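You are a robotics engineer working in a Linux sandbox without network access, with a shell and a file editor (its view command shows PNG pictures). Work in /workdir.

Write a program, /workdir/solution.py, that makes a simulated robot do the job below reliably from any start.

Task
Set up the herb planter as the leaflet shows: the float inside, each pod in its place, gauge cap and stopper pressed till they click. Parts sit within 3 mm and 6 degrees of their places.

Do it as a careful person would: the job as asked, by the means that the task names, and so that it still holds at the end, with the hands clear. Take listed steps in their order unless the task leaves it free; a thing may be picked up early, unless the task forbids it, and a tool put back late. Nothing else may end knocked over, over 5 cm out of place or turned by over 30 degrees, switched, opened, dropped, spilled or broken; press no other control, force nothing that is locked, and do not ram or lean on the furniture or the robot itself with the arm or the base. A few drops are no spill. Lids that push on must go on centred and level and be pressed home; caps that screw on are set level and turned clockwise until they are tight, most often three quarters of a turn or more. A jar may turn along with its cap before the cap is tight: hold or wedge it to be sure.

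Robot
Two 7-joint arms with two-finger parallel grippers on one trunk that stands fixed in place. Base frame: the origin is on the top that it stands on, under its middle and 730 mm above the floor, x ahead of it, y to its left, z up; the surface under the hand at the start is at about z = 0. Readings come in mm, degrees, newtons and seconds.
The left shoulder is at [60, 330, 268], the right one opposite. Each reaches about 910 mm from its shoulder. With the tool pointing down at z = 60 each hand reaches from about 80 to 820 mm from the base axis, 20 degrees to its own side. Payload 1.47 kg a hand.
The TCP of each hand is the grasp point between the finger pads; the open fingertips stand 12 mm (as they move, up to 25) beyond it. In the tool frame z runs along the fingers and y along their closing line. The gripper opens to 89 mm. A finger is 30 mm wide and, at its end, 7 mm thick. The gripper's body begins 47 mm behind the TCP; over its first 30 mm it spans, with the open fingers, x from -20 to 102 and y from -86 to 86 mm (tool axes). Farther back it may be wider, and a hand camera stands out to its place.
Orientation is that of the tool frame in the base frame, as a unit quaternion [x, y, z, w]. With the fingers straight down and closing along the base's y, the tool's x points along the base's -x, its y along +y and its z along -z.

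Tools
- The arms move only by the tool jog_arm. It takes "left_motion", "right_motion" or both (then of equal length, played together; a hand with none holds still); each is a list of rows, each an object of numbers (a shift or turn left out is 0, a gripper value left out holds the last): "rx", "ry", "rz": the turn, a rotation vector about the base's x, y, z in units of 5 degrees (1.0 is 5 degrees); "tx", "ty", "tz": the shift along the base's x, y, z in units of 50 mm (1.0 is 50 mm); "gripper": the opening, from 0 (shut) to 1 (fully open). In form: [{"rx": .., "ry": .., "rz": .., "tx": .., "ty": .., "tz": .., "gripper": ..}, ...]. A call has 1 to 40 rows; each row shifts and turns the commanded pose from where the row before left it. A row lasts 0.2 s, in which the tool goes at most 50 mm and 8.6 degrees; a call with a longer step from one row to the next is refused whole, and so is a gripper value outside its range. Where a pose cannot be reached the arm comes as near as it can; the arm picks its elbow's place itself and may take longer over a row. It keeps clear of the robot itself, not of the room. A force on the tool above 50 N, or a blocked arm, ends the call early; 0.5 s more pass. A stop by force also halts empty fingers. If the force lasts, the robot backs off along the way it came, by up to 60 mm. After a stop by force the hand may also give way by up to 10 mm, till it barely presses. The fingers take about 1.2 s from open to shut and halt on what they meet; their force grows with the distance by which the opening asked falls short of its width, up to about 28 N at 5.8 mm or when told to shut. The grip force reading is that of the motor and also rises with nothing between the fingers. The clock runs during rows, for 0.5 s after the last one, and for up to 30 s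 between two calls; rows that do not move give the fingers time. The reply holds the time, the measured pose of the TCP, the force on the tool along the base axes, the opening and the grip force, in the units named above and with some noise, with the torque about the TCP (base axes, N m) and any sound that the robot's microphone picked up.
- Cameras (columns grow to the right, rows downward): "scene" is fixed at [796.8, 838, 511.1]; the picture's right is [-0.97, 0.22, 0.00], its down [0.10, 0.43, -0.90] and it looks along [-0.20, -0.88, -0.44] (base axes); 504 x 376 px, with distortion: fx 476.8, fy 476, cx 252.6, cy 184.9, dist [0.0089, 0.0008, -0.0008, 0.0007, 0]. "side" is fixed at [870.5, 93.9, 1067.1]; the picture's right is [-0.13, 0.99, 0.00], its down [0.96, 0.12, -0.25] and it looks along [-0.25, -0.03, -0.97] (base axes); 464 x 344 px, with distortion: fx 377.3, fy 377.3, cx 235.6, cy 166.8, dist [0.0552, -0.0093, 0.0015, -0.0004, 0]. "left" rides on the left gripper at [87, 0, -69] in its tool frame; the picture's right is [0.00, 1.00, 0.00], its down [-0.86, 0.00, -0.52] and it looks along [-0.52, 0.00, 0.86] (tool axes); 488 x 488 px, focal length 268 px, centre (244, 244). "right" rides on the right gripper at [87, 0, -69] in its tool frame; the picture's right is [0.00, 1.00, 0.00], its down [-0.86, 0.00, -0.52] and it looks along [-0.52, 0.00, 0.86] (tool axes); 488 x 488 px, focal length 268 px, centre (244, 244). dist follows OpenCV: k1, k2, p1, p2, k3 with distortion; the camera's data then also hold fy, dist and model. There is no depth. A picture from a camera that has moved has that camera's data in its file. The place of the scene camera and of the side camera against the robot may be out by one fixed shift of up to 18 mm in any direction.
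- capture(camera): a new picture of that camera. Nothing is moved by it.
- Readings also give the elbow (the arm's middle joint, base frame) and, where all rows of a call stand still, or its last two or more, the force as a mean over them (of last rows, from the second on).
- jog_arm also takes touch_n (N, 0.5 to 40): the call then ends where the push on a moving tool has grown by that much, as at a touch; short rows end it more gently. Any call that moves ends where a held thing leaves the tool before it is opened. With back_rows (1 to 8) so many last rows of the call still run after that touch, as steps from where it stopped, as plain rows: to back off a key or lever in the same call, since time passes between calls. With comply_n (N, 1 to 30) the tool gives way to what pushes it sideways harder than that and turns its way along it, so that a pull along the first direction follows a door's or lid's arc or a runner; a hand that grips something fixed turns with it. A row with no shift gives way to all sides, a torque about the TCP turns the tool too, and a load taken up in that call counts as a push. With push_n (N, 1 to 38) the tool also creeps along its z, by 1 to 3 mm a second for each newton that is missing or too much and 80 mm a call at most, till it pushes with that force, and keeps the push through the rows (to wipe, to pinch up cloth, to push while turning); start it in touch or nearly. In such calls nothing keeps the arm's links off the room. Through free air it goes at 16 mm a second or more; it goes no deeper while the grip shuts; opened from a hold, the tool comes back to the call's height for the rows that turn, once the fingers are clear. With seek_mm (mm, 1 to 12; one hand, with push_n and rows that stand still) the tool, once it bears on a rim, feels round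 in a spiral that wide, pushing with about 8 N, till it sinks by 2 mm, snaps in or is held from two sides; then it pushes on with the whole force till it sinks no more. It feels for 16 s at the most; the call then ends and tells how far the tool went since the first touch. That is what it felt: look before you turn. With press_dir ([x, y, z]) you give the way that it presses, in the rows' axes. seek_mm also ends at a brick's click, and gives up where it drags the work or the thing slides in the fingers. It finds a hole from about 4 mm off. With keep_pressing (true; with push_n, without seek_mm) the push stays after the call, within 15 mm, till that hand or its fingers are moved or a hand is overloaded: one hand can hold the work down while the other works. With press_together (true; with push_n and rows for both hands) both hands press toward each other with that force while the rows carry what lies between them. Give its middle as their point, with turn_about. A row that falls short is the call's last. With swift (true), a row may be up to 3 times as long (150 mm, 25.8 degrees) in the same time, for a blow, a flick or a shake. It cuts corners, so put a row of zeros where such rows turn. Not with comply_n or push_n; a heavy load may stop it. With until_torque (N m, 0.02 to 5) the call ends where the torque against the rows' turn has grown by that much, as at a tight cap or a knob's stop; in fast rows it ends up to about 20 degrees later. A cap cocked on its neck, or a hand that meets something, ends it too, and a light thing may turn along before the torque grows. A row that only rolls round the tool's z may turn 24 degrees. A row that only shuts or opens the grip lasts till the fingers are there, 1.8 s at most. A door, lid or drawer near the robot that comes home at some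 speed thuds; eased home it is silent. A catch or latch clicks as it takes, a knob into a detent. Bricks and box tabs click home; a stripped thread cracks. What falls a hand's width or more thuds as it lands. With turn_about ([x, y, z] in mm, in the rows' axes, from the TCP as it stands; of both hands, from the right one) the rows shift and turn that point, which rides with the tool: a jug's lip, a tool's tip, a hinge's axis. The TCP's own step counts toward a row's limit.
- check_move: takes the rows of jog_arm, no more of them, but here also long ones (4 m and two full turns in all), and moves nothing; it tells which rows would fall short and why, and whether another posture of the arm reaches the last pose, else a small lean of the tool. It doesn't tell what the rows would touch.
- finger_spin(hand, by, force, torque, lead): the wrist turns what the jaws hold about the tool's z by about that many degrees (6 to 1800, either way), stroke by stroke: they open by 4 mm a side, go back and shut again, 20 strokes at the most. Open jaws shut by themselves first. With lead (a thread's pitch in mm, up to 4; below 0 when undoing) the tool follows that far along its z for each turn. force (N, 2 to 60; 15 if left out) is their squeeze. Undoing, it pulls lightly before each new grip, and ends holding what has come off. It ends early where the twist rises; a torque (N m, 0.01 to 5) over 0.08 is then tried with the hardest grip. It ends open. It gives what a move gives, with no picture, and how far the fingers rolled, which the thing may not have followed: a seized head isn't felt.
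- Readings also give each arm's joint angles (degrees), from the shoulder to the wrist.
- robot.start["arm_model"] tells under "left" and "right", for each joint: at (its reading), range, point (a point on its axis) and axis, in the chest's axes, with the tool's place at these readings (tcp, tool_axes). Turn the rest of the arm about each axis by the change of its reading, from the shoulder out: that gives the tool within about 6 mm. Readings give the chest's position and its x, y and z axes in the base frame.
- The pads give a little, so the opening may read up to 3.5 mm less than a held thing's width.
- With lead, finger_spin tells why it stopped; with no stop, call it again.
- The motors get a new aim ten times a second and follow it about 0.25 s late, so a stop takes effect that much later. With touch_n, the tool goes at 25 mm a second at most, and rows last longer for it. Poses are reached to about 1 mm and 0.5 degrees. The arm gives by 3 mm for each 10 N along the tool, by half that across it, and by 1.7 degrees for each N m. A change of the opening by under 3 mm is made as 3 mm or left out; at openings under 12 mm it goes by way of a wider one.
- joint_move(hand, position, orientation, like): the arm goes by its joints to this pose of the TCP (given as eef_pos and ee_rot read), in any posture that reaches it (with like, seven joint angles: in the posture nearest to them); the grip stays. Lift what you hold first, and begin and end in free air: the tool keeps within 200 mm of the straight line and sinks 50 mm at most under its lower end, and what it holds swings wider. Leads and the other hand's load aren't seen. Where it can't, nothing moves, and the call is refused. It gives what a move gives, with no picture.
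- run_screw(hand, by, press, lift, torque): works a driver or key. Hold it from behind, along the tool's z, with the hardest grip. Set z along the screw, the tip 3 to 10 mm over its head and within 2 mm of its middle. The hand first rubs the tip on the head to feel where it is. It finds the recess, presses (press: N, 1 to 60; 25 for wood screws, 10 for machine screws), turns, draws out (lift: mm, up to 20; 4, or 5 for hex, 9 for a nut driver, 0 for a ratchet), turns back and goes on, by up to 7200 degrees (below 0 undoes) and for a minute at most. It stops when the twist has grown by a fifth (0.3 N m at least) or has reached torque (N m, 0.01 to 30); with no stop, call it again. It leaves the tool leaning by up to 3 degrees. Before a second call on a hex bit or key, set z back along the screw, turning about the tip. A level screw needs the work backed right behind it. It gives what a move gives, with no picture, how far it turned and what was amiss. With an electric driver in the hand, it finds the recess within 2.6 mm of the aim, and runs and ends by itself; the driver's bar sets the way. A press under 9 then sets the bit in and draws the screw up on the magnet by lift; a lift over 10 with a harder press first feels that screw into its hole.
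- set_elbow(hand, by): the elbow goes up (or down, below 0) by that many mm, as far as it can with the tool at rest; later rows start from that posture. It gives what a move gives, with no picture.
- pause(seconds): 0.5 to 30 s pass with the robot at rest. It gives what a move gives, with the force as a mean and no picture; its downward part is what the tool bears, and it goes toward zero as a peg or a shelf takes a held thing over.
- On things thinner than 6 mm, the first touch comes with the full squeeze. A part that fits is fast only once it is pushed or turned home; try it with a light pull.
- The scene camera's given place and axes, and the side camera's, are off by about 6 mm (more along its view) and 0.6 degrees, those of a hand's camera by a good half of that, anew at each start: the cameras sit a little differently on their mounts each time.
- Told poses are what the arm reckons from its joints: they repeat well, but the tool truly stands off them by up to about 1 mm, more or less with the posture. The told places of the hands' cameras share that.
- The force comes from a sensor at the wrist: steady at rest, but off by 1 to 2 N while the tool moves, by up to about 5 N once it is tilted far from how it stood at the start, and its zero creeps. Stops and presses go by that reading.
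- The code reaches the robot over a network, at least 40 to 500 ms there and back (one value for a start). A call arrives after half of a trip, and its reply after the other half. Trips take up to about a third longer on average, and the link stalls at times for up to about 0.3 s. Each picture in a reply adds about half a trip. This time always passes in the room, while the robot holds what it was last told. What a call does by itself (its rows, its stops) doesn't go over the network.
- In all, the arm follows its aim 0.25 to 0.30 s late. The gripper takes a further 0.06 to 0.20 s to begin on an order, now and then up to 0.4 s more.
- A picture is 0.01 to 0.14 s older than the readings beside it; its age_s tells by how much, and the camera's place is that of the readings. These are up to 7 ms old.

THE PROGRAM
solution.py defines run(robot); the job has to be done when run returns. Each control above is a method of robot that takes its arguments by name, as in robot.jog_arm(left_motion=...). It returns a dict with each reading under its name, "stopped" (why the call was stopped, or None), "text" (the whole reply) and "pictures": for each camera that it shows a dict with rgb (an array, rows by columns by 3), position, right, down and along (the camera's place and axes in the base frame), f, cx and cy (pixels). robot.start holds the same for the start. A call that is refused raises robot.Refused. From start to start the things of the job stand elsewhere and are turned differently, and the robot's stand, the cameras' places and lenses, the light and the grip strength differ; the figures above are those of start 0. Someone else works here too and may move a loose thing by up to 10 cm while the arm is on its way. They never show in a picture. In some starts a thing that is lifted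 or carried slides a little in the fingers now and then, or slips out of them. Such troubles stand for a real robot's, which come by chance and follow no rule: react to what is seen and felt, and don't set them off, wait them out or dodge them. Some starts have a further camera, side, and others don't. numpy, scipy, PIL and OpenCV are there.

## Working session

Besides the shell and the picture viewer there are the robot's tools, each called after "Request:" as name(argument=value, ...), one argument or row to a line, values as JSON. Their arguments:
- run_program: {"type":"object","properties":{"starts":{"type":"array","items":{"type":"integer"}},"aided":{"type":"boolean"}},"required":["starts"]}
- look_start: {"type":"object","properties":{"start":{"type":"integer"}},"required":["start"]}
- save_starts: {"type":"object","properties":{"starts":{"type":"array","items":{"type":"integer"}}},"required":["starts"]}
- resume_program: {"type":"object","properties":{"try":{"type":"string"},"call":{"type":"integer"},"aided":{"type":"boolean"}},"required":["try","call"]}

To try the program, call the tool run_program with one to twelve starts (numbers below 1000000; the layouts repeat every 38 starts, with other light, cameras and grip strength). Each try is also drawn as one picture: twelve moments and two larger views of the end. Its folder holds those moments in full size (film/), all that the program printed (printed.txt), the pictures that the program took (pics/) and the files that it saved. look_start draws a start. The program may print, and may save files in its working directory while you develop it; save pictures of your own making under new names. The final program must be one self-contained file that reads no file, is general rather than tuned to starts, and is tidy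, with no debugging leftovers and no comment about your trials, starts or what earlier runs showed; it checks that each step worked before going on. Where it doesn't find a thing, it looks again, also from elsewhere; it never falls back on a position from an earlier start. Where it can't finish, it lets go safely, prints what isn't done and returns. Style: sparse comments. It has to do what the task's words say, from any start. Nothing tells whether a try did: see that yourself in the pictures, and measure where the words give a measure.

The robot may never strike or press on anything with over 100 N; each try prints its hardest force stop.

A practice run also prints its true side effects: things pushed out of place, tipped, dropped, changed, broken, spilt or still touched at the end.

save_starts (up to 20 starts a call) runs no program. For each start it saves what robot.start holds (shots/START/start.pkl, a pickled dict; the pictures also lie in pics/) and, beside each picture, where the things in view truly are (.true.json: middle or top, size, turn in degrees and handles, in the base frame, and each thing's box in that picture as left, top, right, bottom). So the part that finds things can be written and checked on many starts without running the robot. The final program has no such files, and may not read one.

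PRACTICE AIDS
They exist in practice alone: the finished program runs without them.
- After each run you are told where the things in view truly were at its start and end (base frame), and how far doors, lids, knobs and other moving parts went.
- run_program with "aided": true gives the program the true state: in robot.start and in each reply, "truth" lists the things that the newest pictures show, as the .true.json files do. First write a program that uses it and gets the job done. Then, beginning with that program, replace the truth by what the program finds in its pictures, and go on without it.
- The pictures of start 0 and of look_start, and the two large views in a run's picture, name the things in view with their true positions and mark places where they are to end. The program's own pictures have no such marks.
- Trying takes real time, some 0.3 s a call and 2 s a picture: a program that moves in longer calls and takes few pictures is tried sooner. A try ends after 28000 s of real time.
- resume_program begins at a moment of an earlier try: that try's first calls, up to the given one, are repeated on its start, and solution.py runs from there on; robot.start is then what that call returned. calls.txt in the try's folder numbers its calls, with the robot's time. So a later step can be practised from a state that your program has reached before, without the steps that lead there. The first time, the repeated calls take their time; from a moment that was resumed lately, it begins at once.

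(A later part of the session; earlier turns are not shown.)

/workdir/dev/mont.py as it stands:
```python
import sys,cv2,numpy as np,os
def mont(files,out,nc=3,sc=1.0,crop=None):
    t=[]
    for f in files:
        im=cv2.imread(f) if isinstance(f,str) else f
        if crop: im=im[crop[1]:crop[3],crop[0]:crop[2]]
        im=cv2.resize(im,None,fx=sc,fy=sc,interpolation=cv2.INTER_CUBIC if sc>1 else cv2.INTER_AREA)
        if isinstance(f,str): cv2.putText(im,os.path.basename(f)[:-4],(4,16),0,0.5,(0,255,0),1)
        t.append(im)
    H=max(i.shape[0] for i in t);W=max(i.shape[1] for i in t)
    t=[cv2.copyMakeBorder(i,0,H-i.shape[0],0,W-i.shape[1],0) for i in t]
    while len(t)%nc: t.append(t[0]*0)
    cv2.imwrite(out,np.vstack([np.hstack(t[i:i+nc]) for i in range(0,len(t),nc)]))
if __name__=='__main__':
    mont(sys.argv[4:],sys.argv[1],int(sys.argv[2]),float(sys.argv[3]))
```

```bash
cd /workdir; cat src/d_scene.py
```

```text
# ---------------------------------------------------------------- finding things

CELL = 3
AREA = grid(np.arange(220, 821, CELL), np.arange(-600, 601, CELL), [0])[:, :, 0]
FAIR, FIRM, SURE = 0.27, 0.45, 0.6


def balance(camera, pictures):
    """Takes a camera's colour cast from the mat, which fills much of its pictures."""
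    chroma = np.vstack([p.chroma[:280:4, ::4][p.light[:280:4, ::4] > 4] for p in pictures]) - MAT_CHROMA
    for spread in np.geomspace(0.05, 0.02, 20):
        weight = np.exp(-0.5 * ((chroma - camera.cast) ** 2).sum(1) / spread ** 2) + 1e-12
        camera.cast = weight @ chroma / weight.sum()


def find_slab(shape, colour, pictures, foot, cut, top, others=()):
    """Finds a flat thing by its colour at height top and its section at height cut, either way round."""
    like = colour_at(pictures, colour, AREA + EZ * (foot + top), others)[0][::2, ::2].astype('f4')
    side = np.arange(-(shape.size // 6) - 4, shape.size // 6 + 5) * 2 * CELL
    best = (-1,)
    for yaw in range(0, 360, 5):
        distance = shape.distance(flat(0, 0, 0, yaw).local(grid(side, side, [cut])[:, :, 0]))
        inside, around = distance < 0, (distance > 3) & (distance < 22)
        score = cv2.filter2D(like, -1, inside / inside.sum() - around / around.sum(), borderType=cv2.BORDER_CONSTANT)
        best = max(best, (score.max(), *AREA[::2, ::2].reshape(-1, 3)[score.argmax(), :2], yaw))
    _, x, y, yaw = best
    return [fit(Thing(shape, flat(x, y, foot, yaw + flip)), pictures, FLAT, others, reaches=(12, 7, 4, 2))
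            for flip in (0, 180)]


def find_leaflet(pictures):
    page = Pose((0, 0, 2), turn(EX * 62))
    probes = (('white', 1, grid(np.linspace(-200, 200, 9), [6], [0])),
              ('white', 1, grid([-200, -180], [30, 60, 90], [0])),
              ('green', 1, grid([16, 42, 89, 136, 185], [21, 72], [0])),
              ('white', -1, grid(np.linspace(-200, 200, 7), [-16], [0])),
              ('white', -1, grid([-222, 222], [20, 60, 100], [0])))
    places = grid(np.arange(230, 450, 7), np.arange(-300, 301, 10), [0]).reshape(-1, 1, 3)
    best = (-9,)
    for yaw in range(55, 126, 5):
        pose = flat(0, 0, 0, yaw) @ page
        score = sum(sign * colour_at(pictures, colour, places + pose.apply(X.reshape(-1, 3)))[0].mean(1)
                    for colour, sign, X in probes)
        best = max(best, (score.max(), *places[score.argmax(), 0], yaw))
    return fit(Thing(LEAFLET, flat(*best[1:]) @ page), pictures, FLAT, reaches=(12, 7, 4, 2))


def read_leaflet(leaflet, pictures):
    """The pods in the order, from the gauge's end, of the leaflet's view from above."""
    ring = disc(10, 1.5)
    ring = ring[np.linalg.norm(ring, axis=1) > 6]
    match = np.zeros((3, 3))
    for picture, (k, x) in itertools.product(pictures, enumerate((65, 112.5, 160))):
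        X = leaflet.pose.apply(ring + (x, 46, 0))
        chroma = sample(picture.chroma, picture.project(X[picture.shows(X)])) - picture.camera.cast
        hues = np.array([HUES[pod.mark[0]][0] for pod in PODS])
        match[k] += ramp(np.linalg.norm(chroma, axis=1), 0.1, 0.3) @ ramp(
            abs(wrap(heading(chroma)[:, None] - hues)), 30, 10)
    order = max(itertools.permutations(range(3)), key=lambda order: match[range(3), order].sum())
    return [PODS[k] for k in order] if match[range(3), order].min() > 5 else None


def find_table(pictures, mat, leaflet):
    """Which cells of the area lie on the table and not under the leaflet."""
    warm = sum(colour_at(pictures, colour, AREA)[0] for colour in ('mat', 'wood'))
    on_mat = mat.distance(AREA + EZ) < 0
    labels = cv2.connectedComponents(((cv2.blur(warm, (9, 9)) > 0.5) | on_mat).astype('u1'))[1]
    cells = np.argwhere(labels == labels[on_mat][0])[:, ::-1].astype('i4')
    table = cv2.fillConvexPoly(np.zeros(warm.shape, 'u1'), cv2.convexHull(cells), 1) > 0
    page = leaflet.pose.local(AREA)
    return table & ((abs(page[..., 0]) > 212) | (page[..., 1] < -3))


def blobs(image, radius):
    """The cells at which an image has patches of about this radius, the roundest and clearest first."""
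    smooth = cv2.GaussianBlur(image, (0, 0), 0.7 * radius)
    xx, xy, yy = (cv2.Sobel(smooth, -1, k, 2 - k, scale=radius ** 2 / 4) for k in (2, 1, 0))
    height = -(xx + yy) / 2
    peaks = np.argwhere((height == cv2.dilate(height, np.ones((9, 9), 'u1'))) & (height > 0.03))
    return sorted(map(tuple, peaks), key=(0.7 * np.hypot((xx - yy) / 2, xy) - height).__getitem__)


def best_views(thing, pictures, others, count, share=0.0):
    """The pictures that show most of a thing, and largest."""
    X = thing.cloud[::7]

    def worth(picture):
        seen = picture.shows(X, others).mean()
        return (seen > share) * seen ** 2 / np.linalg.norm(picture.pose.p - thing.middle)

    ranked = sorted(((worth(picture), k) for k, picture in enumerate(pictures)), reverse=True)[:count]
    return [pictures[k] for value, k in ranked if value > 0.4 * ranked[0][0]]


def resting(part, place, ground, tilt, yaw):
    """The part at rest with its mark over a place and its top tipped toward yaw."""
    R = turn(EZ * yaw) @ turn(EY * tilt)
    p = place - R[:, 2] * (part.mark[1] if part.mark else 0)
    return Thing(part, Pose((p[0], p[1], ground - (part.cloud @ R[2]).min()), R))


def rest_tilt(thing):
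    return min(thing.shape.tilts, key=lambda tilt: abs(tilt - thing.tilt))


class Scene:
    """What is known of the things on the table."""

    def __init__(self):
        self.mat = self.rack = self.leaflet = self.tank = self.table = None
        self.steps, self.loose, self.fitted = assembly(PODS), [], {}

    @property
    def things(self):
        return [t for t in (self.rack, self.leaflet, self.tank, *self.fitted.values(), *self.loose) if t]

    @property
    def planter(self):
        return self.fitted.get(DECK_STEP, self.tank)

    def around(self, thing):
        return [t for t in self.things if t is not thing]

    def seat(self, k):
        part, at, height, _ = self.steps[k]
        return Thing(part, self.tank.pose @ Pose((*at, height)))

    def missing(self, part):
        return sum(step.part is part for step in self.steps) - sum(t.shape is part for t in self.things)

    def ground(self, X, others):
        """The height of the surface on which something at these places would rest."""
        z = np.zeros(X.shape[:-1])
        for thing in (self.mat, *others):
            if thing and thing.shape in TOPS:
                top = thing.pose.p[2] + TOPS[thing.shape]
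                z = np.maximum(z, top * (thing.distance(X * (1, 1, 0) + EZ * (top - 1)) < 0))
        return z

    def air_under(self, thing, others):
        X = thing.cloud
        return (X[:, 2] - self.ground(X + unit(thing.middle - X) * 3, others)).min()

    def tipped(self, thing, toward, tilt, others):
        """The thing tipped toward a heading and let down onto the ground."""
        axis = turn(EZ * toward) @ turn(EY * tilt) @ EZ
        thing = thing.at(thing.pose.turned(swing(thing.pose.axis, axis), thing.middle))
        return thing.at(thing.pose.shifted(-EZ * self.air_under(thing, others)))

    def prop(self, thing, pictures, others):
        """Fits a part at any tilt, borne by the ground or by another thing."""
        free = fit(thing, pictures, (4, 4, 3, 8, 8, 8), others, reaches=(8, 6, 4, 2))
        air = self.air_under(free, others)
        if air > 2 and min(other.distance(free.cloud).min() for other in others) < 2:
            return free
        return fit(free.at(free.pose.shifted(-EZ * air)), pictures, (3, 3, 0.1, 3, 3, 3), others)

    def settle(self, thing, pictures, others):
        """Fits a part as resting squarely, and also as propped on something; the first is preferred."""
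        square = thing
        for reaches in ((5, 3), (3, 2)):
            square = self.tipped(square, heading(square.pose.axis), rest_tilt(thing), others)
            square = fit(square, pictures, FLAT, others, reaches=reaches)
        X, starts = square.cloud, [thing]
        ground = self.ground(X, others)
        if ground.min() == ground.max() and square.quality > SURE:
            return square
        if ground.min() < ground.max() and rest_tilt(thing) == 0:
            starts.append(self.tipped(square, heading((ground.mean() - ground) @ (X - square.middle)), 14, others))
        return max([square, *[self.prop(start, pictures, others) for start in starts]],
                   key=lambda t: t.quality + 0.04 * (t is square))

    def guesses(self, part, pictures, count, others):
        """Resting poses of the part at the places where its colour stands out, and in seats that it could be in."""
        colour, _, radius = part.mark
        ground = self.ground(AREA, others)
        for tilt in part.tilts:
            X = AREA + EZ * (ground + resting(part, EZ * 0, 0, tilt, 0).pose.apply(EZ * part.mark[1])[2])[..., None]
            like = colour_at(pictures, colour, X, [self.leaflet])[0] * self.table
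            cells = [cell for cell in blobs(like, radius / CELL)
                     if all(other.distance(X[cell]) > radius * 0.6 or other.shape in TOPS for other in others)]
            for cell in cells[:count]:
                yield [resting(part, X[cell], ground[cell], tilt, yaw)
                       for yaw in (range(0, 360, 20) if 0 < tilt < 180 else [0])]
        for k, step in enumerate(self.steps):
            if DECK_STEP in self.fitted and k not in self.fitted and step.part.hold == part.hold:
                yield [Thing(part, self.seat(k).pose)]

    def search(self, part, pictures):
        """Looks for the missing parts of this kind."""
        others, found = self.things, []
        for guesses in self.guesses(part, pictures, self.missing(part) + 4, others):
            views = best_views(guesses[0], pictures, others, 4)
            rough = [slide(guess, views[:3], disc(21 if len(guesses) == 1 else 10, 1.5), others) for guess in guesses]
            for guess in sorted(rough, key=lambda t: -t.quality)[:2]:
                if guess.quality > 0.3 * FAIR:
                    found.append(self.settle(guess, views, others))
        for thing in sorted(found, key=lambda t: 0.08 * t.tilt / 180 - t.quality):
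            apart = all(t.distance(thing.cloud).min() > -5 and np.linalg.norm(t.middle - thing.middle) > 15
                        for t in self.loose)
            if self.missing(part) and thing.quality > FAIR and apart:
                self.loose.append(thing)

    def find_mat(self, pictures):
        def wood(mat):
            X = mat.pose.apply(grid(np.linspace(-85, 85, 12), [-20, 20], [RACK_TOP]) + (*RACK_AT, 0))
            return colour_at(pictures, 'wood', X)[0].mean()

        self.mat = max(find_slab(MAT, 'mat', pictures, 0, 4, MAT_TOP), key=wood)
        self.rack = Thing(RACK, self.mat.pose)

    def find_tank(self, pictures):
        def ring(tank):
            return slide(Thing(RING, tank.pose), pictures, disc(4, 1), [tank], creases=True).quality

        return max(find_slab(TANK, 'white', pictures, MAT_TOP, 2, TANK_TOP, [self.leaflet]), key=ring)

    def find_deck(self, pictures, heights):
        decks = [deck for z in heights
                 for deck in find_slab(DECK, 'green', pictures, z, DECK_TOP - 1, DECK_TOP, [self.leaflet])]
        return max(decks, key=lambda deck: deck.quality)

    def move_planter(self, found):
        """Takes a fit of the planter as its place, and tells whether it was good enough for that."""
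        if found.quality > FIRM:
            change = found.pose @ self.planter.pose.inverse
            for thing in (self.tank, *self.fitted.values()):
                thing.pose = change @ thing.pose
        return found.quality > FIRM

    def check_planter(self, pictures, *loads):
        return self.move_planter(fit(self.planter, pictures, FLAT, [*self.around(self.planter), *loads]))

    def refresh(self, pictures):
        """Refits the loose parts that the pictures show well; one that has left its place is sought in them."""
        gone = []
        for thing in list(self.loose):
            others = self.around(thing)
            near = [p for p in pictures if np.linalg.norm(p.pose.p - thing.middle) < 420]
            views = best_views(thing, near, others, 3, share=0.65)
            if views:
                found = self.settle(thing, views, others)
                thing.pose, thing.quality = found.pose, found.quality
                if found.quality < (FIRM if thing.shape is DECK else FAIR):
                    self.loose.remove(thing)
                    gone.append(thing.shape)
        for part in gone:
            if part is not DECK:
                self.search(part, pictures)

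    def take_stock(self, pictures):
        """Brings everything up to date from pictures of the whole table."""
        deck_height = self.seat(DECK_STEP).pose.p[2]
        self.refresh(pictures)
        if self.missing(DECK):
            deck = self.find_deck(pictures, (MAT_TOP, deck_height))
            self.loose += [deck] if deck.quality > FAIR else []
        if not self.check_planter(pictures):
            self.move_planter(self.find_tank(pictures) if self.planter is self.tank
                              else self.find_deck(pictures, [deck_height]))
        for part in (STOPPER, *PODS, FLOAT, POT, CAP, DOME):
            if self.missing(part):
                self.search(part, pictures)
```

```bash
cd /workdir; cat src/e_plan.py
```

```text
# ---------------------------------------------------------------- planning

LENS, SIGHT = np.array([87, 0, -69]), np.array([-0.36, 0, 0.93])
CORNERS = np.array(list(itertools.product((0, 1), repeat=3)))
CARRYING, EMPTY = 15, 35
TIGHT, ROOMY = 2.5, 7

# The tool's pose on a thing, the thing in the tool's frame, and the direction from which the hand comes.
Grip = namedtuple('Grip', 'pose load width opening way cost')
Transfer = namedtuple('Transfer', 'arm grip goal place final')


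def nearest(arms, point):
    return min(arms, key=lambda arm: np.linalg.norm(arm.shoulder - point))


def hand_corners(pose, width):
    boxes = gripper_boxes(width)
    return pose.apply(np.where(CORNERS[:, None], boxes[:, 1], boxes[:, 0]).reshape(-1, 3))


def holds(thing):
    """Grips from above for setting a part in; the deck is held by the web between two wells."""
    tip, width, most = thing.shape.hold
    centre, yaws = ((-17, 0), (90, 270)) if thing.shape is DECK else ((0, 0), range(0, 360, 15))
    for yaw, lean in itertools.product(yaws, np.linspace(0, most, 2 + most // 12)):
        R = attitude(yaw, lean)
        tool = Pose((*centre, tip + 15 * np.sin(np.radians(lean))) - R[:, 2] * fingertip(width), R)
        for margin in (20, 10):
            yield Grip(thing.pose @ tool, thing.at(tool.inverse), width, width + margin, thing.pose.axis,
                       lean / 40 + (20 - margin) / 8)


def pinches(thing):
    """Grips across a lying or upturned part, at leans that leave room to turn it over."""
    height, width = thing.shape.pinch
    sides = [(heading(thing.pose.axis), roll) for roll in (0, -8, 8)]
    for yaw, roll in sides if thing.tilt < 150 else [(yaw, 0) for yaw in range(0, 360, 30)]:
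        frame = turn(EZ * yaw) @ turn(EX * roll)
        rolled = Pose(thing.pose.p, turn(thing.pose.axis * roll) @ turn(EZ * yaw) @ turn(EY * thing.tilt))
        for side, lean, x, depth in itertools.product((0, 180), (0, 15) if roll else (-20, 0, 20, 38, 45, 52, 59),
                                                      (-8, -4, 0, 4, 8), (5, 7.5, 10, 16)):
            R = frame @ attitude(side, lean)
            tool = Pose(rolled.apply(EZ * height) - R @ (x, 0, fingertip(width) - depth), R)
            for margin in (18, 10):
                yield Grip(tool, thing.at(tool.inverse @ rolled), width, width + margin, frame[:, 2],
                           abs(x) / 25 + (16 - depth) / 16 + abs(roll) / 16 + (18 - margin) / 8)


def poised(grip):
    """The pose from which the fingers come down on a thing."""
    top = (grip.pose.apply(grip.load.cloud) @ grip.way).max()
    return grip.pose.shifted(grip.way * (top + 10 - (hand_corners(grip.pose, grip.opening) @ grip.way).min()))


def shortfall(grip, goal):
    """How far above a goal the load must be let go, so that the hand stays higher than the load's foot."""
    pose = goal.pose @ grip.load.pose.inverse
    if angle(pose.axis, -EZ) > 62:
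        return np.inf
    return goal.cloud[:, 2].min() + 2 - hand_corners(pose, grip.width)[:, 2].min()


class Planner:
    """Chooses grips, views and routes that keep the arm clear of everything but the thing that it handles."""

    def __init__(self, scene, handled=None, whim=0.0):
        self.scene, self.others, self.whim = scene, scene.around(handled), whim
        self.clouds = [thing.cloud for thing in self.others]
        self.relief = scene.ground(AREA, self.others).astype('f4')
        self.top = max([90] + [t.cloud[:, 2].max() for t in scene.things if t is not scene.leaflet])

    def headroom(self, pose, width):
        X = hand_corners(pose, width)
        return (X[:, 2] - sample(self.relief, (X - AREA[0, 0])[:, 1::-1] / CELL, cv2.INTER_NEAREST)).min()

    def gaps(self, pose, width, clouds):
        boxes = gripper_boxes(width).copy()
        boxes[:2, 1, 2] -= 2
        gaps = []
        for cloud in clouds:
            X = pose.local(cloud)
            X = X[(abs(X - (22, 0, -88)) < (100, 104, 130)).all(1)][:, None]
            outside = np.maximum(np.maximum(boxes[:, 0] - X, X - boxes[:, 1]), 0)
            gaps.append(np.sqrt((outside ** 2).sum(2).min(initial=400)))
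        return np.array(gaps)

    def rate(self, arm, poses, widths, least=TIGHT):
        """The cost of each pose for a hand with these (shut, open) widths; infinite where it can't be taken."""
        postures, sound = arm.postures(poses)
        costs = np.full(len(poses), np.inf)
        for k in np.flatnonzero(sound):
            pose, (shut, opening) = poses[k], widths[k]
            lean, twist = angle(pose.axis, -EZ), arm.twist(pose)
            if abs(twist) < 168 and self.headroom(pose, shut) > 1.5:
                gaps = self.gaps(pose, opening, self.clouds)
                if gaps.min(initial=20) > least:
                    costs[k] = (3 * (ramp(gaps, 16, 0) ** 2).sum() + (twist / 200) ** 2 + (lean / 60) ** 2
                                + ramp(postures[k, 3], 1.3, 0.7) + ramp(arm.mirror * pose.p[1], -50, 350))
        return costs + self.whim * np.random.random(len(poses))

    def above(self, pose, width, load=None):
        """The pose raised till the hand, and its load, would pass over everything but the leaflet."""
        lowest = hand_corners(pose, width)[:, 2].min()
        if load:
            lowest = min(lowest, pose.apply(load.cloud)[:, 2].min() + EMPTY - CARRYING)
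        return pose.shifted(EZ * max(0, self.top + EMPTY - lowest))

    def margin(self, arm, postures, width, load=None):
        """How near the links come to anything, and the hand and its load to the leaflet."""
        poses, balls = arm.chain.links(postures)
        margins = [balls[:, 2].min() - MAT_TOP - 58] + [thing.distance(balls).min() - 58 for thing in self.others]
        if self.scene.leaflet:
            page = [self.scene.leaflet.cloud]
            margins += [self.gaps(pose, width, page)[0] for pose in poses]
            margins += [self.scene.leaflet.distance(pose.apply(load.cloud)).min() for pose in poses if load]
        return min(margins)

    def roomiest(self, routes):
        """Of (margin, route) pairs, the first with ample room, or else the one with most."""
        best = TIGHT, None
        for margin, route in routes:
            if margin > 15:
                return route
            best = max(best, (margin, route), key=lambda pair: pair[0])
        return best[1]

    def carry(self, arm, q, start, end, grip):
        """Stops that lead a load up, across and to above the end; None where the arm can't do that."""
        z = max(self.above(pose, grip.width, grip.load).p[2] for pose in (start, end))
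        a, b = (Pose((*pose.p[:2], z), pose.R) for pose in (start, end))
        middle = np.maximum((a.p + b.p) / 2, (520, -999, 0))

        def routes():
            for via in ([], [Pose(b.p, a.R)], [Pose(a.p, b.R)], [Pose(middle, a.R), Pose(middle, b.R)],
                        [Pose((520, a.p[1], z), a.R)], [Pose((520, b.p[1], z), b.R)]):
                postures = arm.track(q, [start, a, *via, b, end])
                if postures is not None:
                    yield self.margin(arm, postures, grip.width, grip.load), [a, *via, b]

        return self.roomiest(routes())

    def hops(self, arm, end):
        """Poses for the joints to pass on the empty hand's way to a pose in free air."""
        def routes():
            for via in ([], *[[Pose((520, y, 300), attitude(heading(np.array([520, y, 0]) - arm.shoulder)))]
                              for y in (arm.pose.p[1], end.p[1], -200 * arm.mirror)]):
                q, sound = arm.postures([*via, end])
                q = np.vstack([np.linspace(a, b, 16) for a, b in zip([arm.joints, *q], q)])
                lowest = min(hand_corners(pose, OPEN)[:, 2].min() for pose in arm.chain.links(q)[0])
                if sound.all():
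                    yield min(self.margin(arm, q, OPEN), lowest - self.top), [*via, end]

        return self.roomiest(routes())

    def come_down(self, arm, stops, width):
        """The posture at the last stop, if the empty hand can come down through them."""
        stops = [self.above(stops[0], width), *stops]
        q, sound = arm.postures(stops[:1])
        postures = arm.track(q[0], stops) if sound[0] else None
        return postures[-1] if postures is not None and self.margin(arm, postures, width) > TIGHT else None

    def places(self, arm, grip, goals, least=TIGHT):
        """(cost, goal, tool pose) for setting a load on the goals, cheapest first."""
        if not goals:
            return []
        lift = max(0, shortfall(grip, goals[0]))
        poses = [(goal.pose @ grip.load.pose.inverse).shifted(EZ * lift) for goal in goals]
        costs = self.rate(arm, poses, [(grip.width, grip.width + 14)] * len(poses), least) + lift / 3
        costs += [np.linalg.norm(turn_of(pose.R @ grip.pose.R.T)) / 600 + np.linalg.norm(pose.p - grip.pose.p) / 1500
                  for pose in poses]
        return [(costs[k], goals[k], poses[k]) for k in np.argsort(costs) if costs[k] < np.inf]

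    def transfers(self, arms, grips, goals, final, least=TIGHT):
        """Yields ways of bringing a thing to one of the goals, roughly the best first."""
        grips = [grip for grip in grips if goals and self.headroom(grip.pose, grip.width) > 1.5
                 and shortfall(grip, goals[0]) < (1 if final else 7)]
        if not grips:
            return
        costs = np.array([self.rate(arm, [g.pose for g in grips], [(g.width, g.opening) for g in grips], least)
                          for arm in arms]) + [grip.cost for grip in grips]
        picks = [divmod(k, len(grips)) for k in np.argsort(costs, axis=None) if costs.flat[k] < np.inf]
        for batch in range(0, min(len(picks), 48), 8):
            options = [(costs[a, g] + cost, arms[a], grips[g], goal, place) for a, g in picks[batch:batch + 8]
                       for cost, goal, place in self.places(arms[a], grips[g], goals, least)[:3]]
            for _, arm, grip, goal, place in sorted(options, key=lambda option: option[0]):
                q = self.come_down(arm, [poised(grip), grip.pose], grip.opening) if goal in goals else None
                if q is not None and self.carry(arm, q, grip.pose, place, grip):
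                    yield Transfer(arm, grip, goal, place, final)

    def spots(self, arms, part, tilt):
        """The part at rest on roomy spots in easy reach; if lying, with its foot away from the arm."""
        square = np.ones((21, 21), 'u1')
        level = cv2.dilate(self.relief, square) == cv2.erode(self.relief, square)
        inland = cv2.erode(self.scene.table.astype('u1'), square, iterations=2) > 0
        X = (AREA + EZ * self.relief[..., None])[::5, ::5][(level & inland & (self.relief < MAT_TOP + 1))[::5, ::5]]
        room, goals = np.min([thing.distance(X + EZ * 12) for thing in self.others], 0) - part.size, []
        for arm, _ in itertools.product(arms, range(4)):
            reach = np.linalg.norm((X - arm.shoulder)[:, :2], axis=1)
            worth = np.where((room > 8) & (reach < 650), np.minimum(room, 60) - abs(reach - 530) / 6 + 3 * X[:, 2], -np.inf)
            if worth.max() > -np.inf:
                place = X[worth.argmax()]
                goals += [resting(part, place, place[2], tilt, heading(arm.shoulder - place) + yaw)
                          for yaw in (range(-60, 61, 30) if tilt else range(0, 360, 30))]
                room[np.linalg.norm(X - place, axis=1) < 90] = 0
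        return goals

    def plan(self, arms, thing, seat, detours=2, gaps=(ROOMY, TIGHT)):
        """The next move of a thing: into its seat, or else to where it is nearer to that."""
        turns = [0] if thing.shape is DECK else range(0, 360, 20)
        seats = [seat.at(seat.pose @ flat(0, 0, 0, yaw)) for yaw in turns]
        tilts, upright, upturned = thing.shape.tilts, thing.tilt < 35, thing.tilt > 150
        direct = next(self.transfers(arms, list(holds(thing)), seats, True), None) if upright else None
        if direct or not detours or not (upright or thing.shape.pinch):
            return direct
        grips = list(holds(thing) if upright else pinches(thing))
        next_tilts = tilts[:1] if upright else tilts[1:2] if upturned else tilts[:detours]
        for least, tilt in itertools.product(gaps, next_tilts):
            goals = self.spots(arms, thing.shape, tilt)
            for transfer in itertools.islice(self.transfers(arms, grips, goals, False, least), 6):
                if upturned or self.plan(arms, transfer.goal, seat, 1 if tilt else 0, [least]):
                    return transfer
                goals.remove(transfer.goal)
        return None

    def clearing(self, arms, thing):
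        """A loose neighbour that hems a thing in, with a move that takes it aside."""
        near = [t for t in self.scene.loose if t is not thing and t.distance(thing.middle) < 90]
        for other in sorted(near, key=lambda t: t.distance(thing.middle)):
            planner, upright = Planner(self.scene, other, self.whim), other.tilt < 35
            goals = [goal for goal in planner.spots(arms, other.shape, rest_tilt(other))
                     if np.linalg.norm(goal.middle - thing.middle) > 130]
            for transfer in planner.transfers(arms, list(holds(other) if upright else pinches(other)), goals, False):
                return other, transfer
        return None, None

    def viewpoint(self, arm, target, twist, lean, distance):
        """A pose in free air that shows a point, as near as can be to the wished twist and lean."""
        poses = []
        for t, a in sorted(itertools.product(range(-140, 141, 20), (-10, 0, 10, 20, 30)),
                           key=lambda ta: abs(ta[0] - twist) + 2 * abs(ta[1] - lean)):
            R = attitude(heading(target - arm.shoulder) + t * arm.mirror, a)
            pose = Pose(target - R @ (SIGHT * distance + LENS), R)
            rise = self.above(pose, OPEN).p[2] - pose.p[2]
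            poses.append(pose.shifted(R @ SIGHT * rise / (R @ SIGHT)[2]))
        for pose, q, sound in zip(poses, *arm.postures(poses)):
            if sound and self.margin(arm, q[None], OPEN) > 15:
                return pose
        return None
```

```bash
cd /workdir; cat src/f_job.py; cat dev/wrap.py dev/see.py dev/off.py; ls runs/014_start18; ls runs/014_start18/pics | head -30; ls runs/014_start18/pics | wc -l
```

```text
# ---------------------------------------------------------------- the job

MOVES_PER_STEP = 10
CLOSE_VIEWS = ((-70, -10, 170), (70, -10, 170))
CALIBRATION_VIEWS = ((0, (-80, 10, 300)), (-110, (-40, 10, 150)), (0, (20, 10, 290)), (110, (70, 10, 150)),
                     (0, (140, 10, 250)))


class Job:
    def __init__(self, robot):
        readings = dict(robot.start)
        self.arms = [Arm(robot, readings, side) for side in ('left', 'right')]
        self.scene, self.whim, self.surveys = Scene(), 0.0, 0
        self.holding = None

    def planner(self, handled=None):
        return Planner(self.scene, handled, self.whim)

    def travel(self, arm, pose, width=None):
        """Brings an empty hand to a pose from above, with the other arm out of the way."""
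        for other in self.arms:
            if other is not arm and pose is not arm.rest and np.linalg.norm(other.pose.p - other.rest.p) > 20:
                self.travel(other, other.rest)
        planner = self.planner()
        self.rise(arm, planner)
        if width is not None:
            arm.grip(width)
        over = planner.above(pose, arm.width)
        for hop in planner.hops(arm, over) or [arm.rest, over]:
            arm.repose(hop)
        if over.p[2] > pose.p[2] + 1:
            arm.move(pose)

    def rise(self, arm, planner):
        over = planner.above(arm.pose, arm.width)
        if over.p[2] > arm.pose.p[2] + 3:
            arm.move(over, within=25)

    def view(self, arm, point, wishes):
        pictures = []
        for twist, lean, distance in wishes:
            pose = self.planner().viewpoint(arm, point, twist + 60 * self.whim * np.random.uniform(-1, 1), lean, distance)
            if pose:
                self.travel(arm, pose, OPEN)
                pictures.append(arm.look())
        return pictures

    def survey(self):
        """Pictures of the whole table, from other places each time."""
        dx, dy = 40 * np.sin(2.1 * self.surveys), 50 * np.sin(1.3 * self.surveys)
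        self.surveys += 1
        pictures = []
        for arm in self.arms:
            for x, y in ((380, 440), (380, 260), (380, 80), (590, 80), (590, 260), (590, 440)):
                self.travel(arm, Pose((x + dx, (dy - y) * arm.mirror, 270), attitude(0, 15)), OPEN)
                pictures.append(arm.look())
        return pictures

    def get_bearings(self):
        """Finds the mat, leaflet, tank and deck, calibrates both cameras on them, and then finds the small parts."""
        scene = self.scene = Scene()
        for arm in self.arms:
            arm.move(Pose((*arm.pose.p[:2], 340), arm.pose.R))
            arm.repose(Pose((*arm.rest.p[:2], 340), arm.rest.R))
        pictures = self.survey()
        own = {arm: [p for p in pictures if p.camera is arm.camera] for arm in self.arms}
        for arm in self.arms:
            balance(arm.camera, own[arm])
        scene.find_mat(pictures)
        scene.leaflet = find_leaflet(pictures)
        deck = scene.find_deck(pictures, [MAT_TOP])
        scene.tank, scene.loose = scene.find_tank(pictures), [deck]
        if min(thing.quality for thing in (scene.mat, scene.leaflet, scene.tank, deck)) < FAIR / 2:
            raise Setback('the mat, leaflet, tank and deck were not all found')
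        for arm in self.arms[::-1]:
            for u, wish in CALIBRATION_VIEWS:
                own[arm] += self.view(arm, scene.tank.pose.apply((u, 0, 50)), [wish])
            if calibrate(arm.camera, own[arm], [scene.tank, deck], scene.things) < FIRM:
                raise Setback('the tank did not stay in its place')
        pictures = sum(own.values(), [])
        scene.mat, scene.leaflet = fit(scene.mat, pictures, FLAT), fit(scene.leaflet, pictures, FLAT)
        scene.rack, scene.table = Thing(RACK, scene.mat.pose), find_table(pictures, scene.mat, scene.leaflet)
        pods = read_leaflet(scene.leaflet, pictures)
        if not pods:
            raise Setback('the leaflet could not be read')
        scene.steps = assembly(pods)
        scene.take_stock(pictures)

    def pick_out(self, part):
        found = [thing for thing in self.scene.loose if thing.shape is part]
        if not found:
            raise Setback(f'the {part.name} is not to be seen')
        return max(found, key=lambda thing: thing.quality + self.whim * np.random.random())

    def take(self, thing, transfer, pictures):
        """Grips a thing as planned, after a last look, and lifts it clear."""
        arm, grip = transfer.arm, transfer.grip
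        self.travel(arm, poised(grip), grip.opening)
        last, others = arm.look(), self.scene.around(thing)
        found = self.scene.settle(thing, [*pictures, last], others)
        if fit(found, [last], np.array(FLAT) / 20, others).quality < 0.5 * found.quality:
            raise Setback(f'the {thing.shape.name} has moved')
        change = found.pose @ thing.pose.inverse
        if thing.shape is not DECK:
            change = Pose().turned(swing(thing.pose.axis, found.pose.axis), thing.middle)
            change = change.shifted(found.middle - thing.middle)
        pose = change @ grip.pose
        arm.move(change @ poised(grip), pace=0.3)
        if arm.feel(pose, 7, pace=0.1) and np.linalg.norm(arm.pose.p - pose.p) > 3:
            raise Setback(f'the fingers met something beside the {thing.shape.name}')
        load = arm.pose.inverse @ pose @ grip.load.pose
        arm.grip(0)
        if not -4 < arm.width - grip.width < 4:
            arm.grip(grip.opening)
            raise Setback(f'the fingers missed the {thing.shape.name}')
        self.scene.loose.remove(thing)
        self.holding = arm, grip._replace(pose=arm.pose, load=thing.at(load), width=arm.width)
        arm.move(arm.pose.shifted(grip.way * 15), pace=0.15)

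    def check_load(self):
        """Looks at how the load sits in the fingers, and returns the picture."""
        arm, grip = self.holding
        if arm.width < grip.width - 4:
            raise Setback(f'the {grip.load.shape.name} has slipped out')
        picture, tool = arm.look(), arm.pose
        load = grip.load.at(tool @ grip.load.pose)
        found = fit(load, [picture], (0.1, 0.1, 1.5, 0.05, 0.1, 0.05), frame=tool.R)
        starts = [load]
        if found.quality < FIRM:
            shifts = disc(15, 1.5, tool.R[:, [0, 2, 1]])
            pitched = [load.at(load.pose.turned(turn(tool.R[:, 1] * pitch), tool.apply(EZ * 15)))
                       for pitch in range(-30, 31, 10)]
            starts.append(max((slide(guess, [picture], shifts) for guess in pitched), key=lambda t: t.quality))
        for start in starts:
            slid = fit(start, [picture], (2, 0.1, 4, 0.05, 6, 0.05), frame=tool.R)
            found = slid if slid.quality > found.quality + 0.06 else found
        self.holding = arm, grip._replace(load=Thing(load.shape, tool.inverse @ found.pose, found.quality))
        return picture

    def aim(self, goal, near):
        """The tool pose that puts the load on a goal; a round part's turn is taken from the pose near."""
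        load = self.holding[1].load
        if load.shape is DECK:
            return goal.pose @ load.pose.inverse
        R = swing(near.R @ load.pose.axis, goal.pose.axis) @ near.R
        return Pose(goal.pose.p - R @ load.pose.p, R)

    def carry(self, place):
        arm, grip = self.holding
        stops = self.planner().carry(arm, arm.joints, arm.pose, place, grip)
        if not stops:
            raise Setback(f'there is no way to carry the {grip.load.shape.name}')
        arm.move(*stops, pace=0.7)

    def let_go(self):
        arm, grip = self.holding
        arm.grip(grip.width + (19 if grip.load.shape is DECK else 15))
        self.holding = None
        arm.move(arm.pose.shifted(EZ * 25), pace=0.2, within=25)

    def set_down(self, goal, place):
        arm = self.holding[0]
        self.carry(place)
        self.check_load()
        place = self.aim(goal, place)
        place = place.shifted(EZ * max(0, 1 - self.planner().headroom(place, arm.width)))
        arm.move(place.shifted(EZ * 20), pace=0.6)
        arm.feel(place.shifted(-EZ * 3), 4, pace=0.04)
        self.let_go()
        self.scene.loose.append(goal)

    def set_in(self, k, place):
        """Lowers the load into its seat, correcting by sight at two heights and then going by feel."""
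        scene, step, arm = self.scene, self.scene.steps[k], self.holding[0]
        self.carry(place)
        for height in (step.entry + 10, step.entry + 5):
            picture = self.check_load()
            grip = self.holding[1]
            if not scene.check_planter([picture], grip.load.at(arm.pose @ grip.load.pose)):
                raise Setback('the planter is not where it was')
            place = self.aim(scene.seat(k), place)
            if self.planner().gaps(place, grip.width, [t.cloud for t in scene.things]).min() < 1:
                raise Setback(f'the {step.part.name} has slid too far in the fingers')
            arm.move(Pose((*place.p[:2], arm.pose.p[2]), place.R), place.shifted(EZ * height), pace=0.4)
        arm.clicked = False
        arm.feel(place.shifted(-EZ * 3), 4, pace=0.05)
        if arm.pose.p[2] > place.p[2] + 3.5:
            arm.push(8, seek_mm=3)
        self.let_go()

    def confirm(self, k):
        """Looks whether a part sits in its seat, and notes it as fitted or loose."""
        scene = self.scene
        arm = nearest(self.arms, scene.seat(k).middle)
        if k == DECK_STEP:
            pictures = [p for u in (-70, 70) for p in self.view(arm, scene.seat(k).pose.apply((u, 0, 0)), CLOSE_VIEWS)]
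        else:
            pictures = self.view(arm, scene.seat(k).middle, CLOSE_VIEWS)
            if not scene.check_planter(pictures, scene.seat(k)):
                raise Setback('the planter is not where it was')
        seat = scene.seat(k)
        square = fit(seat, pictures, FLAT, scene.things)
        found = max(square, fit(square, pictures, (3, 3, 3, 4, 4, 1), scene.things, reaches=(8, 6, 4, 2)),
                    key=lambda t: t.quality + 0.04 * (t is square))
        if found.quality < FAIR:
            raise Setback(f'the {seat.shape.name} is not in its seat')
        off = found.cloud - seat.cloud
        if np.linalg.norm(off.mean(0)) > 2.7 or abs(off[:, 2]).max() > 3.2:
            scene.loose.append(found)
            return False
        scene.fitted[k] = seat
        if k == DECK_STEP:
            scene.move_planter(square)
        return True

    def press(self, k):
        """Presses a part with the shut fingertips, ever harder, till it clicks."""
        thing = self.scene.fitted[k]
        top, planner = thing.pose.apply(EZ * thing.shape.high[2]), self.planner(thing)
        poses = [Pose(top + EZ * fingertip(0), attitude(yaw)) for yaw in range(0, 360, 15)]
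        costs = {arm: planner.rate(arm, poses, [(0, 0)] * len(poses)) for arm in self.arms}
        arm = min(costs, key=lambda arm: costs[arm].min())
        if costs[arm].min() == np.inf:
            raise Setback(f'the {thing.shape.name} can not be reached')
        pose = poses[costs[arm].argmin()]
        self.travel(arm, pose.shifted(EZ * 12), 0)
        arm.clicked = False
        arm.feel(pose.shifted(-EZ * 4), 3, pace=0.05)
        for force in (14, 22, 30, 38, 38):
            if not arm.clicked:
                arm.push(force)
        if not arm.clicked:
            arm.feel(arm.pose.shifted(-EZ * 6), 7, pace=0.01)
        arm.move(pose.shifted(EZ * 25), pace=0.3, within=25)
        return arm.clicked

    def advance(self, k):
        """Makes one move toward getting step k done."""
        scene, part = self.scene, self.scene.steps[k].part
        thing = self.pick_out(part)
        if part is DECK and not scene.check_planter(self.view(nearest(self.arms, thing.middle), scene.tank.middle, CLOSE_VIEWS)):
            raise Setback('the planter is not where it was')
        pictures = self.view(nearest(self.arms, thing.middle), thing.middle, CLOSE_VIEWS)
        scene.refresh(pictures)
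        if thing not in scene.loose:
            return
        transfer = self.planner(thing).plan(self.arms, thing, scene.seat(k))
        if not transfer:
            thing, transfer = self.planner().clearing(self.arms, thing)
        if not transfer:
            raise Setback(f'there is no way to take the {part.name}')
        self.take(thing, transfer, pictures)
        if not transfer.final:
            return self.set_down(transfer.goal, transfer.place)
        self.set_in(k, transfer.place)
        clicked = transfer.arm.clicked
        if self.confirm(k) and part in (CAP, STOPPER) and not (clicked or self.press(k)):
            scene.loose.append(scene.fitted.pop(k))

    def empty_hand(self):
        """Puts down whatever is held: on a free spot if there is a way, else where it is."""
        arm, grip = self.holding
        if arm.width > grip.width - 4:
            planner = self.planner()
            goals = planner.spots(self.arms, grip.load.shape, rest_tilt(grip.load.at(grip.pose @ grip.load.pose)))
            for _, goal, place in planner.places(arm, grip, goals)[:6]:
                if planner.carry(arm, arm.joints, arm.pose, place, grip):
                    return self.set_down(goal, place)
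            arm.feel(arm.pose.shifted(-EZ * 170), 5, pace=0.1)
        self.let_go()

    def recover(self):
        if self.holding:
            self.empty_hand()
        self.scene.take_stock(self.survey())

    def persist(self, act, done, tries):
        """Repeats an act till it is done, with a fresh look after each setback."""
        upset = False
        for _ in range(tries):
            if done():
                break
            try:
                if upset and self.scene.table is not None:
                    self.recover()
                upset = False
                act()
            except Setback as setback:
                print('setback:', setback)
                upset, self.whim = True, min(1.0, self.whim + 0.25)
        self.whim = 0.0
        return done()

    def work(self):
        scene_known = lambda: self.scene.table is not None
        if self.persist(self.get_bearings, scene_known, 3):
            for k in range(len(self.scene.steps)):
                if not self.persist(lambda: self.advance(k), lambda: k in self.scene.fitted, MOVES_PER_STEP):
                    break
        for arm in self.arms:
            self.travel(arm, arm.rest, OPEN)


def run(robot):
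    job = Job(robot)
    job.work()
    left = [step.part.name for k, step in enumerate(job.scene.steps) if k not in job.scene.fitted]
    print('Not done: ' + ', '.join(left) if left else 'The planter is set up.')


# ================= development wrapper (never part of the final program)
import pickle, time, functools as _ft
np.set_printoptions(precision=1, suppress=True, linewidth=200)
_S = dict(n=0, tag='', job=None, truth=[], t0=time.time()); _LOG = []; _F = open('trace.txt', 'w')
_N = {'float': 'float', 'deck': 'deck', 'net pot': 'net pot', 'basil pod': 'purple', 'mint pod': 'yellow', 'thyme pod': 'orange', 'dome': 'dome', 'gauge cap': 'gauge', 'stopper': 'stopper', 'tank': 'tank'}
def _say(*a):
    print('%4d' % _S['n'], *a, file=_F, flush=True)
def _terr(t):
    c = [np.array(x['centre']) for x in _S['truth'] if _N.get(t.shape.name, '?') in x['name']]
    if not c: return ''
    d = min((t.middle - x for x in c), key=np.linalg.norm); return 'err%s' % d
def _th(t): return '%s@%s t%.0f q%.2f %s' % (t.shape.name, t.middle, t.tilt, t.quality, _terr(t))
def _snap(sc): return [(t.shape.name, t.pose.p.copy(), t.pose.R.copy(), t.quality, 'loose' if t in sc.loose else 'fixed') for t in sc.things + [sc.mat] if t]
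_call = Arm.call
def _c(self, control, **kw):
    _S['n'] += 1; r = _call(self, control, **kw)
    if r.get('truth') and control == 'capture':
        names = {x['name'] for x in r['truth']}; _S['truth'] = r['truth'] + [x for x in _S['truth'] if x['name'] not in names]
    if control == 'capture':
        j = _S['job']; h = j.holding
        _LOG.append(dict(n=_S['n'], hand=self.side, tool=(self.pose.p, self.pose.R), width=self.width, tag=_S['tag'], truth=r.get('truth'), mount=(self.camera.mount.p, self.camera.mount.R), cast=self.camera.cast, scene=_snap(j.scene), load=h and (h[1].load.shape.name, h[1].load.pose.p, h[1].load.pose.R)))
    elif r.get('stopped') or r.get('heard') or 'push_n' in kw:
        _say('   ', control, {k: v for k, v in kw.items() if k in ('touch_n', 'push_n', 'seek_mm')}, self.pose.p, 'F', self.reading('wrist_force'), 'w%.1f' % self.width, str(r.get('stopped'))[:110], r.get('heard') or '')
    return r
Arm.call = _c
def _wrap(cls, name, before=None, after=None, tag=False):
    f = getattr(cls, name)
    @_ft.wraps(f)
    def g(self, *a, **k):
        old = _S['tag']
        if tag: _S['tag'] = name
        if before: before(self, *a, **k)
        try: r = f(self, *a, **k)
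        except Setback as e:
            if name in ('advance', 'recover', 'get_bearings'): _say('SETBACK', e)
            raise
        finally: _S['tag'] = old
        if after: after(self, r, *a, **k)
        return r
    setattr(cls, name, g)
def _dump(j, *a):
    pickle.dump(_LOG, open('meta.pkl', 'wb'))
def _adv(j, k):
    _dump(j); _say('== step', k, j.scene.steps[k].part.name, 't=%.0f real %.0f cpu %.0f' % (j.arms[0].readings['t'], time.time() - _S['t0'], time.process_time()))
_wrap(Job, 'advance', _adv, tag=True)
_wrap(Job, 'get_bearings', None, lambda j, r: _say('bearings', [(a.camera.mount.p, turn_of(a.camera.mount.R)) for a in j.arms], *['\n       ' + _th(t) for t in j.scene.things]), tag=True)
_wrap(Job, 'recover', lambda j: _say('recover'), lambda j, r: _say('stock', *['\n       ' + _th(t) for t in j.scene.loose]), tag=True)
def _take(j, t, tr, P):
    pl = j.planner(t); g = tr.grip
    _say('take', _th(t), tr.arm.side, 'lean %.0f->%.0f twist %.0f->%.0f gap %.0f' % (angle(g.pose.axis, -EZ), angle(tr.place.axis, -EZ), tr.arm.twist(g.pose), tr.arm.twist(tr.place), pl.gaps(g.pose, g.opening, pl.clouds).min()), '' if tr.final else 'to %s t%.0f' % (tr.goal.middle, tr.goal.tilt))
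_wrap(Job, 'take', _take, lambda j, r, t, tr, P: _say('    held w%.1f' % tr.arm.width, j.holding[1].load.pose.p - tr.grip.load.pose.p, 'q', np.degrees(tr.arm.joints).round()), tag=True)
def _cl0(j): _S['l0'] = j.holding[1].load
def _cl1(j, r):
    a, g = j.holding; _say('    load q%.2f' % g.load.quality, 'd', g.load.pose.p - _S['l0'].pose.p, 'turn', turn_of(g.load.pose.R @ _S['l0'].pose.R.T), _terr(g.load.at(a.pose @ g.load.pose)))
_wrap(Job, 'check_load', _cl0, _cl1)
def _mp(sc, f): _say('    planter q%.2f' % f.quality, 'd', f.pose.p - sc.planter.pose.p, '%.2f' % turn_of(f.pose.R @ sc.planter.pose.R.T)[2], _terr(f)[:-1].rsplit(' ', 1)[0])
_wrap(Scene, 'move_planter', _mp)
def _lg(j):
    a, g = j.holding; k = _S.get('k'); t = g.load.at(a.pose @ g.load.pose)
    _say('    let go', t.pose.p - (j.scene.seat(k).pose.p if k is not None else 0), 'tilt %.1f' % t.tilt)
_wrap(Job, 'let_go', _lg)
_wrap(Job, 'set_in', lambda j, k, p: _S.update(k=k), lambda j, r, k, p: _S.update(k=None), tag=True)
_wrap(Job, 'set_down', lambda j, g, p: _S.update(k=None), tag=True)
_fit = fit
def fit(*a, **k):
    r = _fit(*a, **k)
    if _S['tag'] == 'confirm' and r.shape is not _S['job'].scene.planter.shape:
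        s = _S['job'].scene.seat(_S['ck']); _say('    confirm q%.2f' % r.quality, r.middle - s.middle, 'tilt %.1f' % r.tilt, _terr(s))
    return r
_wrap(Job, 'confirm', lambda j, k: _S.update(ck=k), lambda j, r, k: r or _say('NOT SEATED'), tag=True)
_wrap(Job, 'press', None, lambda j, r, k: _say('    pressed', r), tag=True)
_wrap(Job, 'survey', tag=True)
def _rf0(sc, P): _S['before'] = list(sc.loose)
def _rf1(sc, r, P):
    for t in _S['before']:
        if t not in sc.loose: _say('    GONE', _th(t))
    for t in sc.loose:
        if t not in _S['before']: _say('    NEW', _th(t))
_wrap(Scene, 'refresh', _rf0, _rf1)
_wrap(Job, '__init__', lambda j, r: _S.update(job=j))
_run = run
def run(robot):
    np.random.seed(1)
    try: _run(robot)
    finally:
        _dump(None); j = _S['job']; _say('end t=%.0f real %.0f cpu %.0f' % (j.arms[0].readings['t'], time.time() - _S['t0'], time.process_time()))
# python dev/see.py RUN ncols n... [-l: crop on the load] [-o: overlay the scene]
exec(open('/workdir/dev/off.py').read())
A=[a for a in sys.argv[1:] if a[0]!='-']; r=Run(A[0]); I=[]
for n in map(int,A[2:]):
    n=min(r.M,key=lambda k:abs(k-n)); p=r.pic(n); ld=r.load(n)
    if '-l' in sys.argv and ld: im=draw(ld,p,size=320,pad=1.6)
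    else:
        im=(255*(p.rgb[...,::-1]/255)**.8).astype('u1').copy()
        if '-o' in sys.argv:
            T=r.scene(n).things+[ld]*bool(ld)
            for t in T:
                if t.shape not in (LEAFLET,RACK):
                    for uv in Outline(t,p,[o for o in T if o is not t]).uv: cv2.circle(im,tuple(int(x*16) for x in uv),10,(0,255,0),-1,cv2.LINE_AA,4)
    cv2.putText(im,'%d %s'%(n,p.tag),(4,30),0,.55,(0,0,255),1); I.append(im)
mont(I,'/workdir/tmp/a.png',int(A[1]))
import sys,pickle,json,glob,time,os
sys.path.insert(0,'/workdir/dev')
for f in sorted(glob.glob('/workdir/src/[a-z]_*.py')): exec(compile(open(f).read(),f,'exec'))
from mont import mont
np.set_printoptions(precision=2,suppress=True,linewidth=170)
NOM=Pose([87,0,-69],np.array([[0,1,0],[-.8557,0,-.5175],[-.5175,0,.8557]]).T)
def mk(d,cam,width=None):
    told=Pose(d['position'],Rotation.from_matrix(np.array([d['right'],d['down'],d['along']]).T).as_matrix())
    p=Picture(d,cam,d.get('tool') or told@NOM.inverse,d['width'] if width is None else width); p.rgb=d['rgb']; p.tag=d.get('tag'); p.hand=d.get('hand'); return p
def pngpic(f,cam,width=89):
    d=json.load(open(f[:-4]+'.json')); d['rgb']=cv2.imread(f)[...,::-1].copy(); return mk(d,cam,width)
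SH={'float':FLOAT,'deck':DECK,'net pot':POT,'purple':PODS[0],'yellow':PODS[1],'orange':PODS[2],'dome':DOME,'gauge':CAP,'stopper':STOPPER,'tank':TANK,'mat':MAT}
def true_things(truth):
    o=[]
    for t in truth:
        for k,s in SH.items():
            if k in t['name']:
                th=Thing(s,flat(*t['centre'][:2],t['foot_top_z'][0],t['yaw'])); th.t=t; o.append(th)
    return o
def dataset(s,run='007'):
    d=pickle.load(open(glob.glob(f'/workdir/runs/{run}_start{s}/data.pkl')[0],'rb')); cams={'left':Camera(),'right':Camera()}
    return [mk(p,cams[p['hand']]) for p in d['pics']],cams,true_things(d['truth']),d
def draw(thing,pic,others=(),size=300,pad=1.25,gam=.7,more=()):
    c=pic.project(thing.middle); r=thing.shape.size*pic.f/pic.pose.local(thing.middle)[2]*pad; k=size/2/r
    M=np.array([[k,0,size/2-k*c[0]],[0,k,size/2-k*c[1]]])
    im=cv2.warpAffine(pic.rgb[...,::-1],M,(size,size),flags=cv2.INTER_CUBIC); im=(255*(im/255)**gam).astype('u1')
    for th in (thing,*more):
        o=Outline(th,pic,others)
        for uv,cr in zip(o.uv,o.crease):
            q=(uv*k+M[:,2])*16; cv2.circle(im,(int(q[0]),int(q[1])),14,(255,255,0) if cr else (0,255,0),-1,cv2.LINE_AA,4)
    cv2.putText(im,'%s %.2f'%(thing.shape.name,thing.quality),(2,12),0,.45,(0,0,255),1)
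    return im
def logset(run,cams=None):
    L=pickle.load(open(f'/workdir/runs/{run}/log.pkl','rb')); cams=cams or {'left':Camera(),'right':Camera()}; P=[]
    for d in L:
        d=dict(d); d['tool']=Pose(*d['tool']); p=mk(d,cams[d['hand']]); p.truth=d.get('truth'); P.append(p)
    return P,cams
ALLSH={s.name:s for s in (MAT,RACK,LEAFLET,TANK,DECK,FLOAT,CAP,STOPPER,POT,DOME,*PODS)}
class Run:
    def __init__(s,run):
        s.dir=glob.glob(f'/workdir/runs/*{run}')[-1] if not os.path.isdir(f'/workdir/runs/{run}') else f'/workdir/runs/{run}'
        s.M={m['n']:m for m in pickle.load(open(s.dir+'/meta.pkl','rb'))}; s.cams={}
    def pic(s,n,cam=None):
        m=s.M[n]; f=s.dir+'/pics/%03d_%s'%(n,m['hand']); d=json.load(open(f+'.json')); d['rgb']=cv2.imread(f+'.png')[...,::-1].copy(); d.update(tool=Pose(*m['tool']),width=m['width'],tag=m['tag'],hand=m['hand'])
        if cam is None:
            l=[x for x in s.M.values() if x['hand']==m['hand']][-1]; cam=s.cams.get(m['hand'])
            if cam is None: cam=s.cams[m['hand']]=Camera(); cam.mount=Pose(*l['mount']); cam.cast=l['cast']
        p=mk(d,cam); p.n=n; p.truth=m['truth']; return p
    def scene(s,n):
        sc=Scene(); k=0
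        for name,p,R,q,kind in s.M[n]['scene']:
            t=Thing(ALLSH[name],Pose(p,R),q)
            if name in('mat','rack','leaflet','tank'): setattr(sc,name,t)
            elif kind=='loose': sc.loose.append(t)
            else: sc.fitted[k]=t; k+=1
        return sc
    def load(s,n):
        l=s.M[n]['load']; return l and Thing(ALLSH[l[0]],Pose(*s.M[n]['tool'])@Pose(l[1],l[2]))
calls.txt
film
film.png
meta.pkl
pics
printed.txt
solution.py
trace.txt
000_left.json
000_left.png
000_right.json
000_right.png
000_scene.json
000_scene.png
000_side.json
000_side.png
009_left.json
009_left.png
011_left.json
011_left.png
013_left.json
013_left.png
016_left.json
016_left.png
018_left.json
018_left.png
020_left.json
020_left.png
024_right.json
024_right.png
026_right.json
026_right.png
028_right.json
028_right.png
031_right.json
031_right.png
033_right.json
033_right.png
452
```

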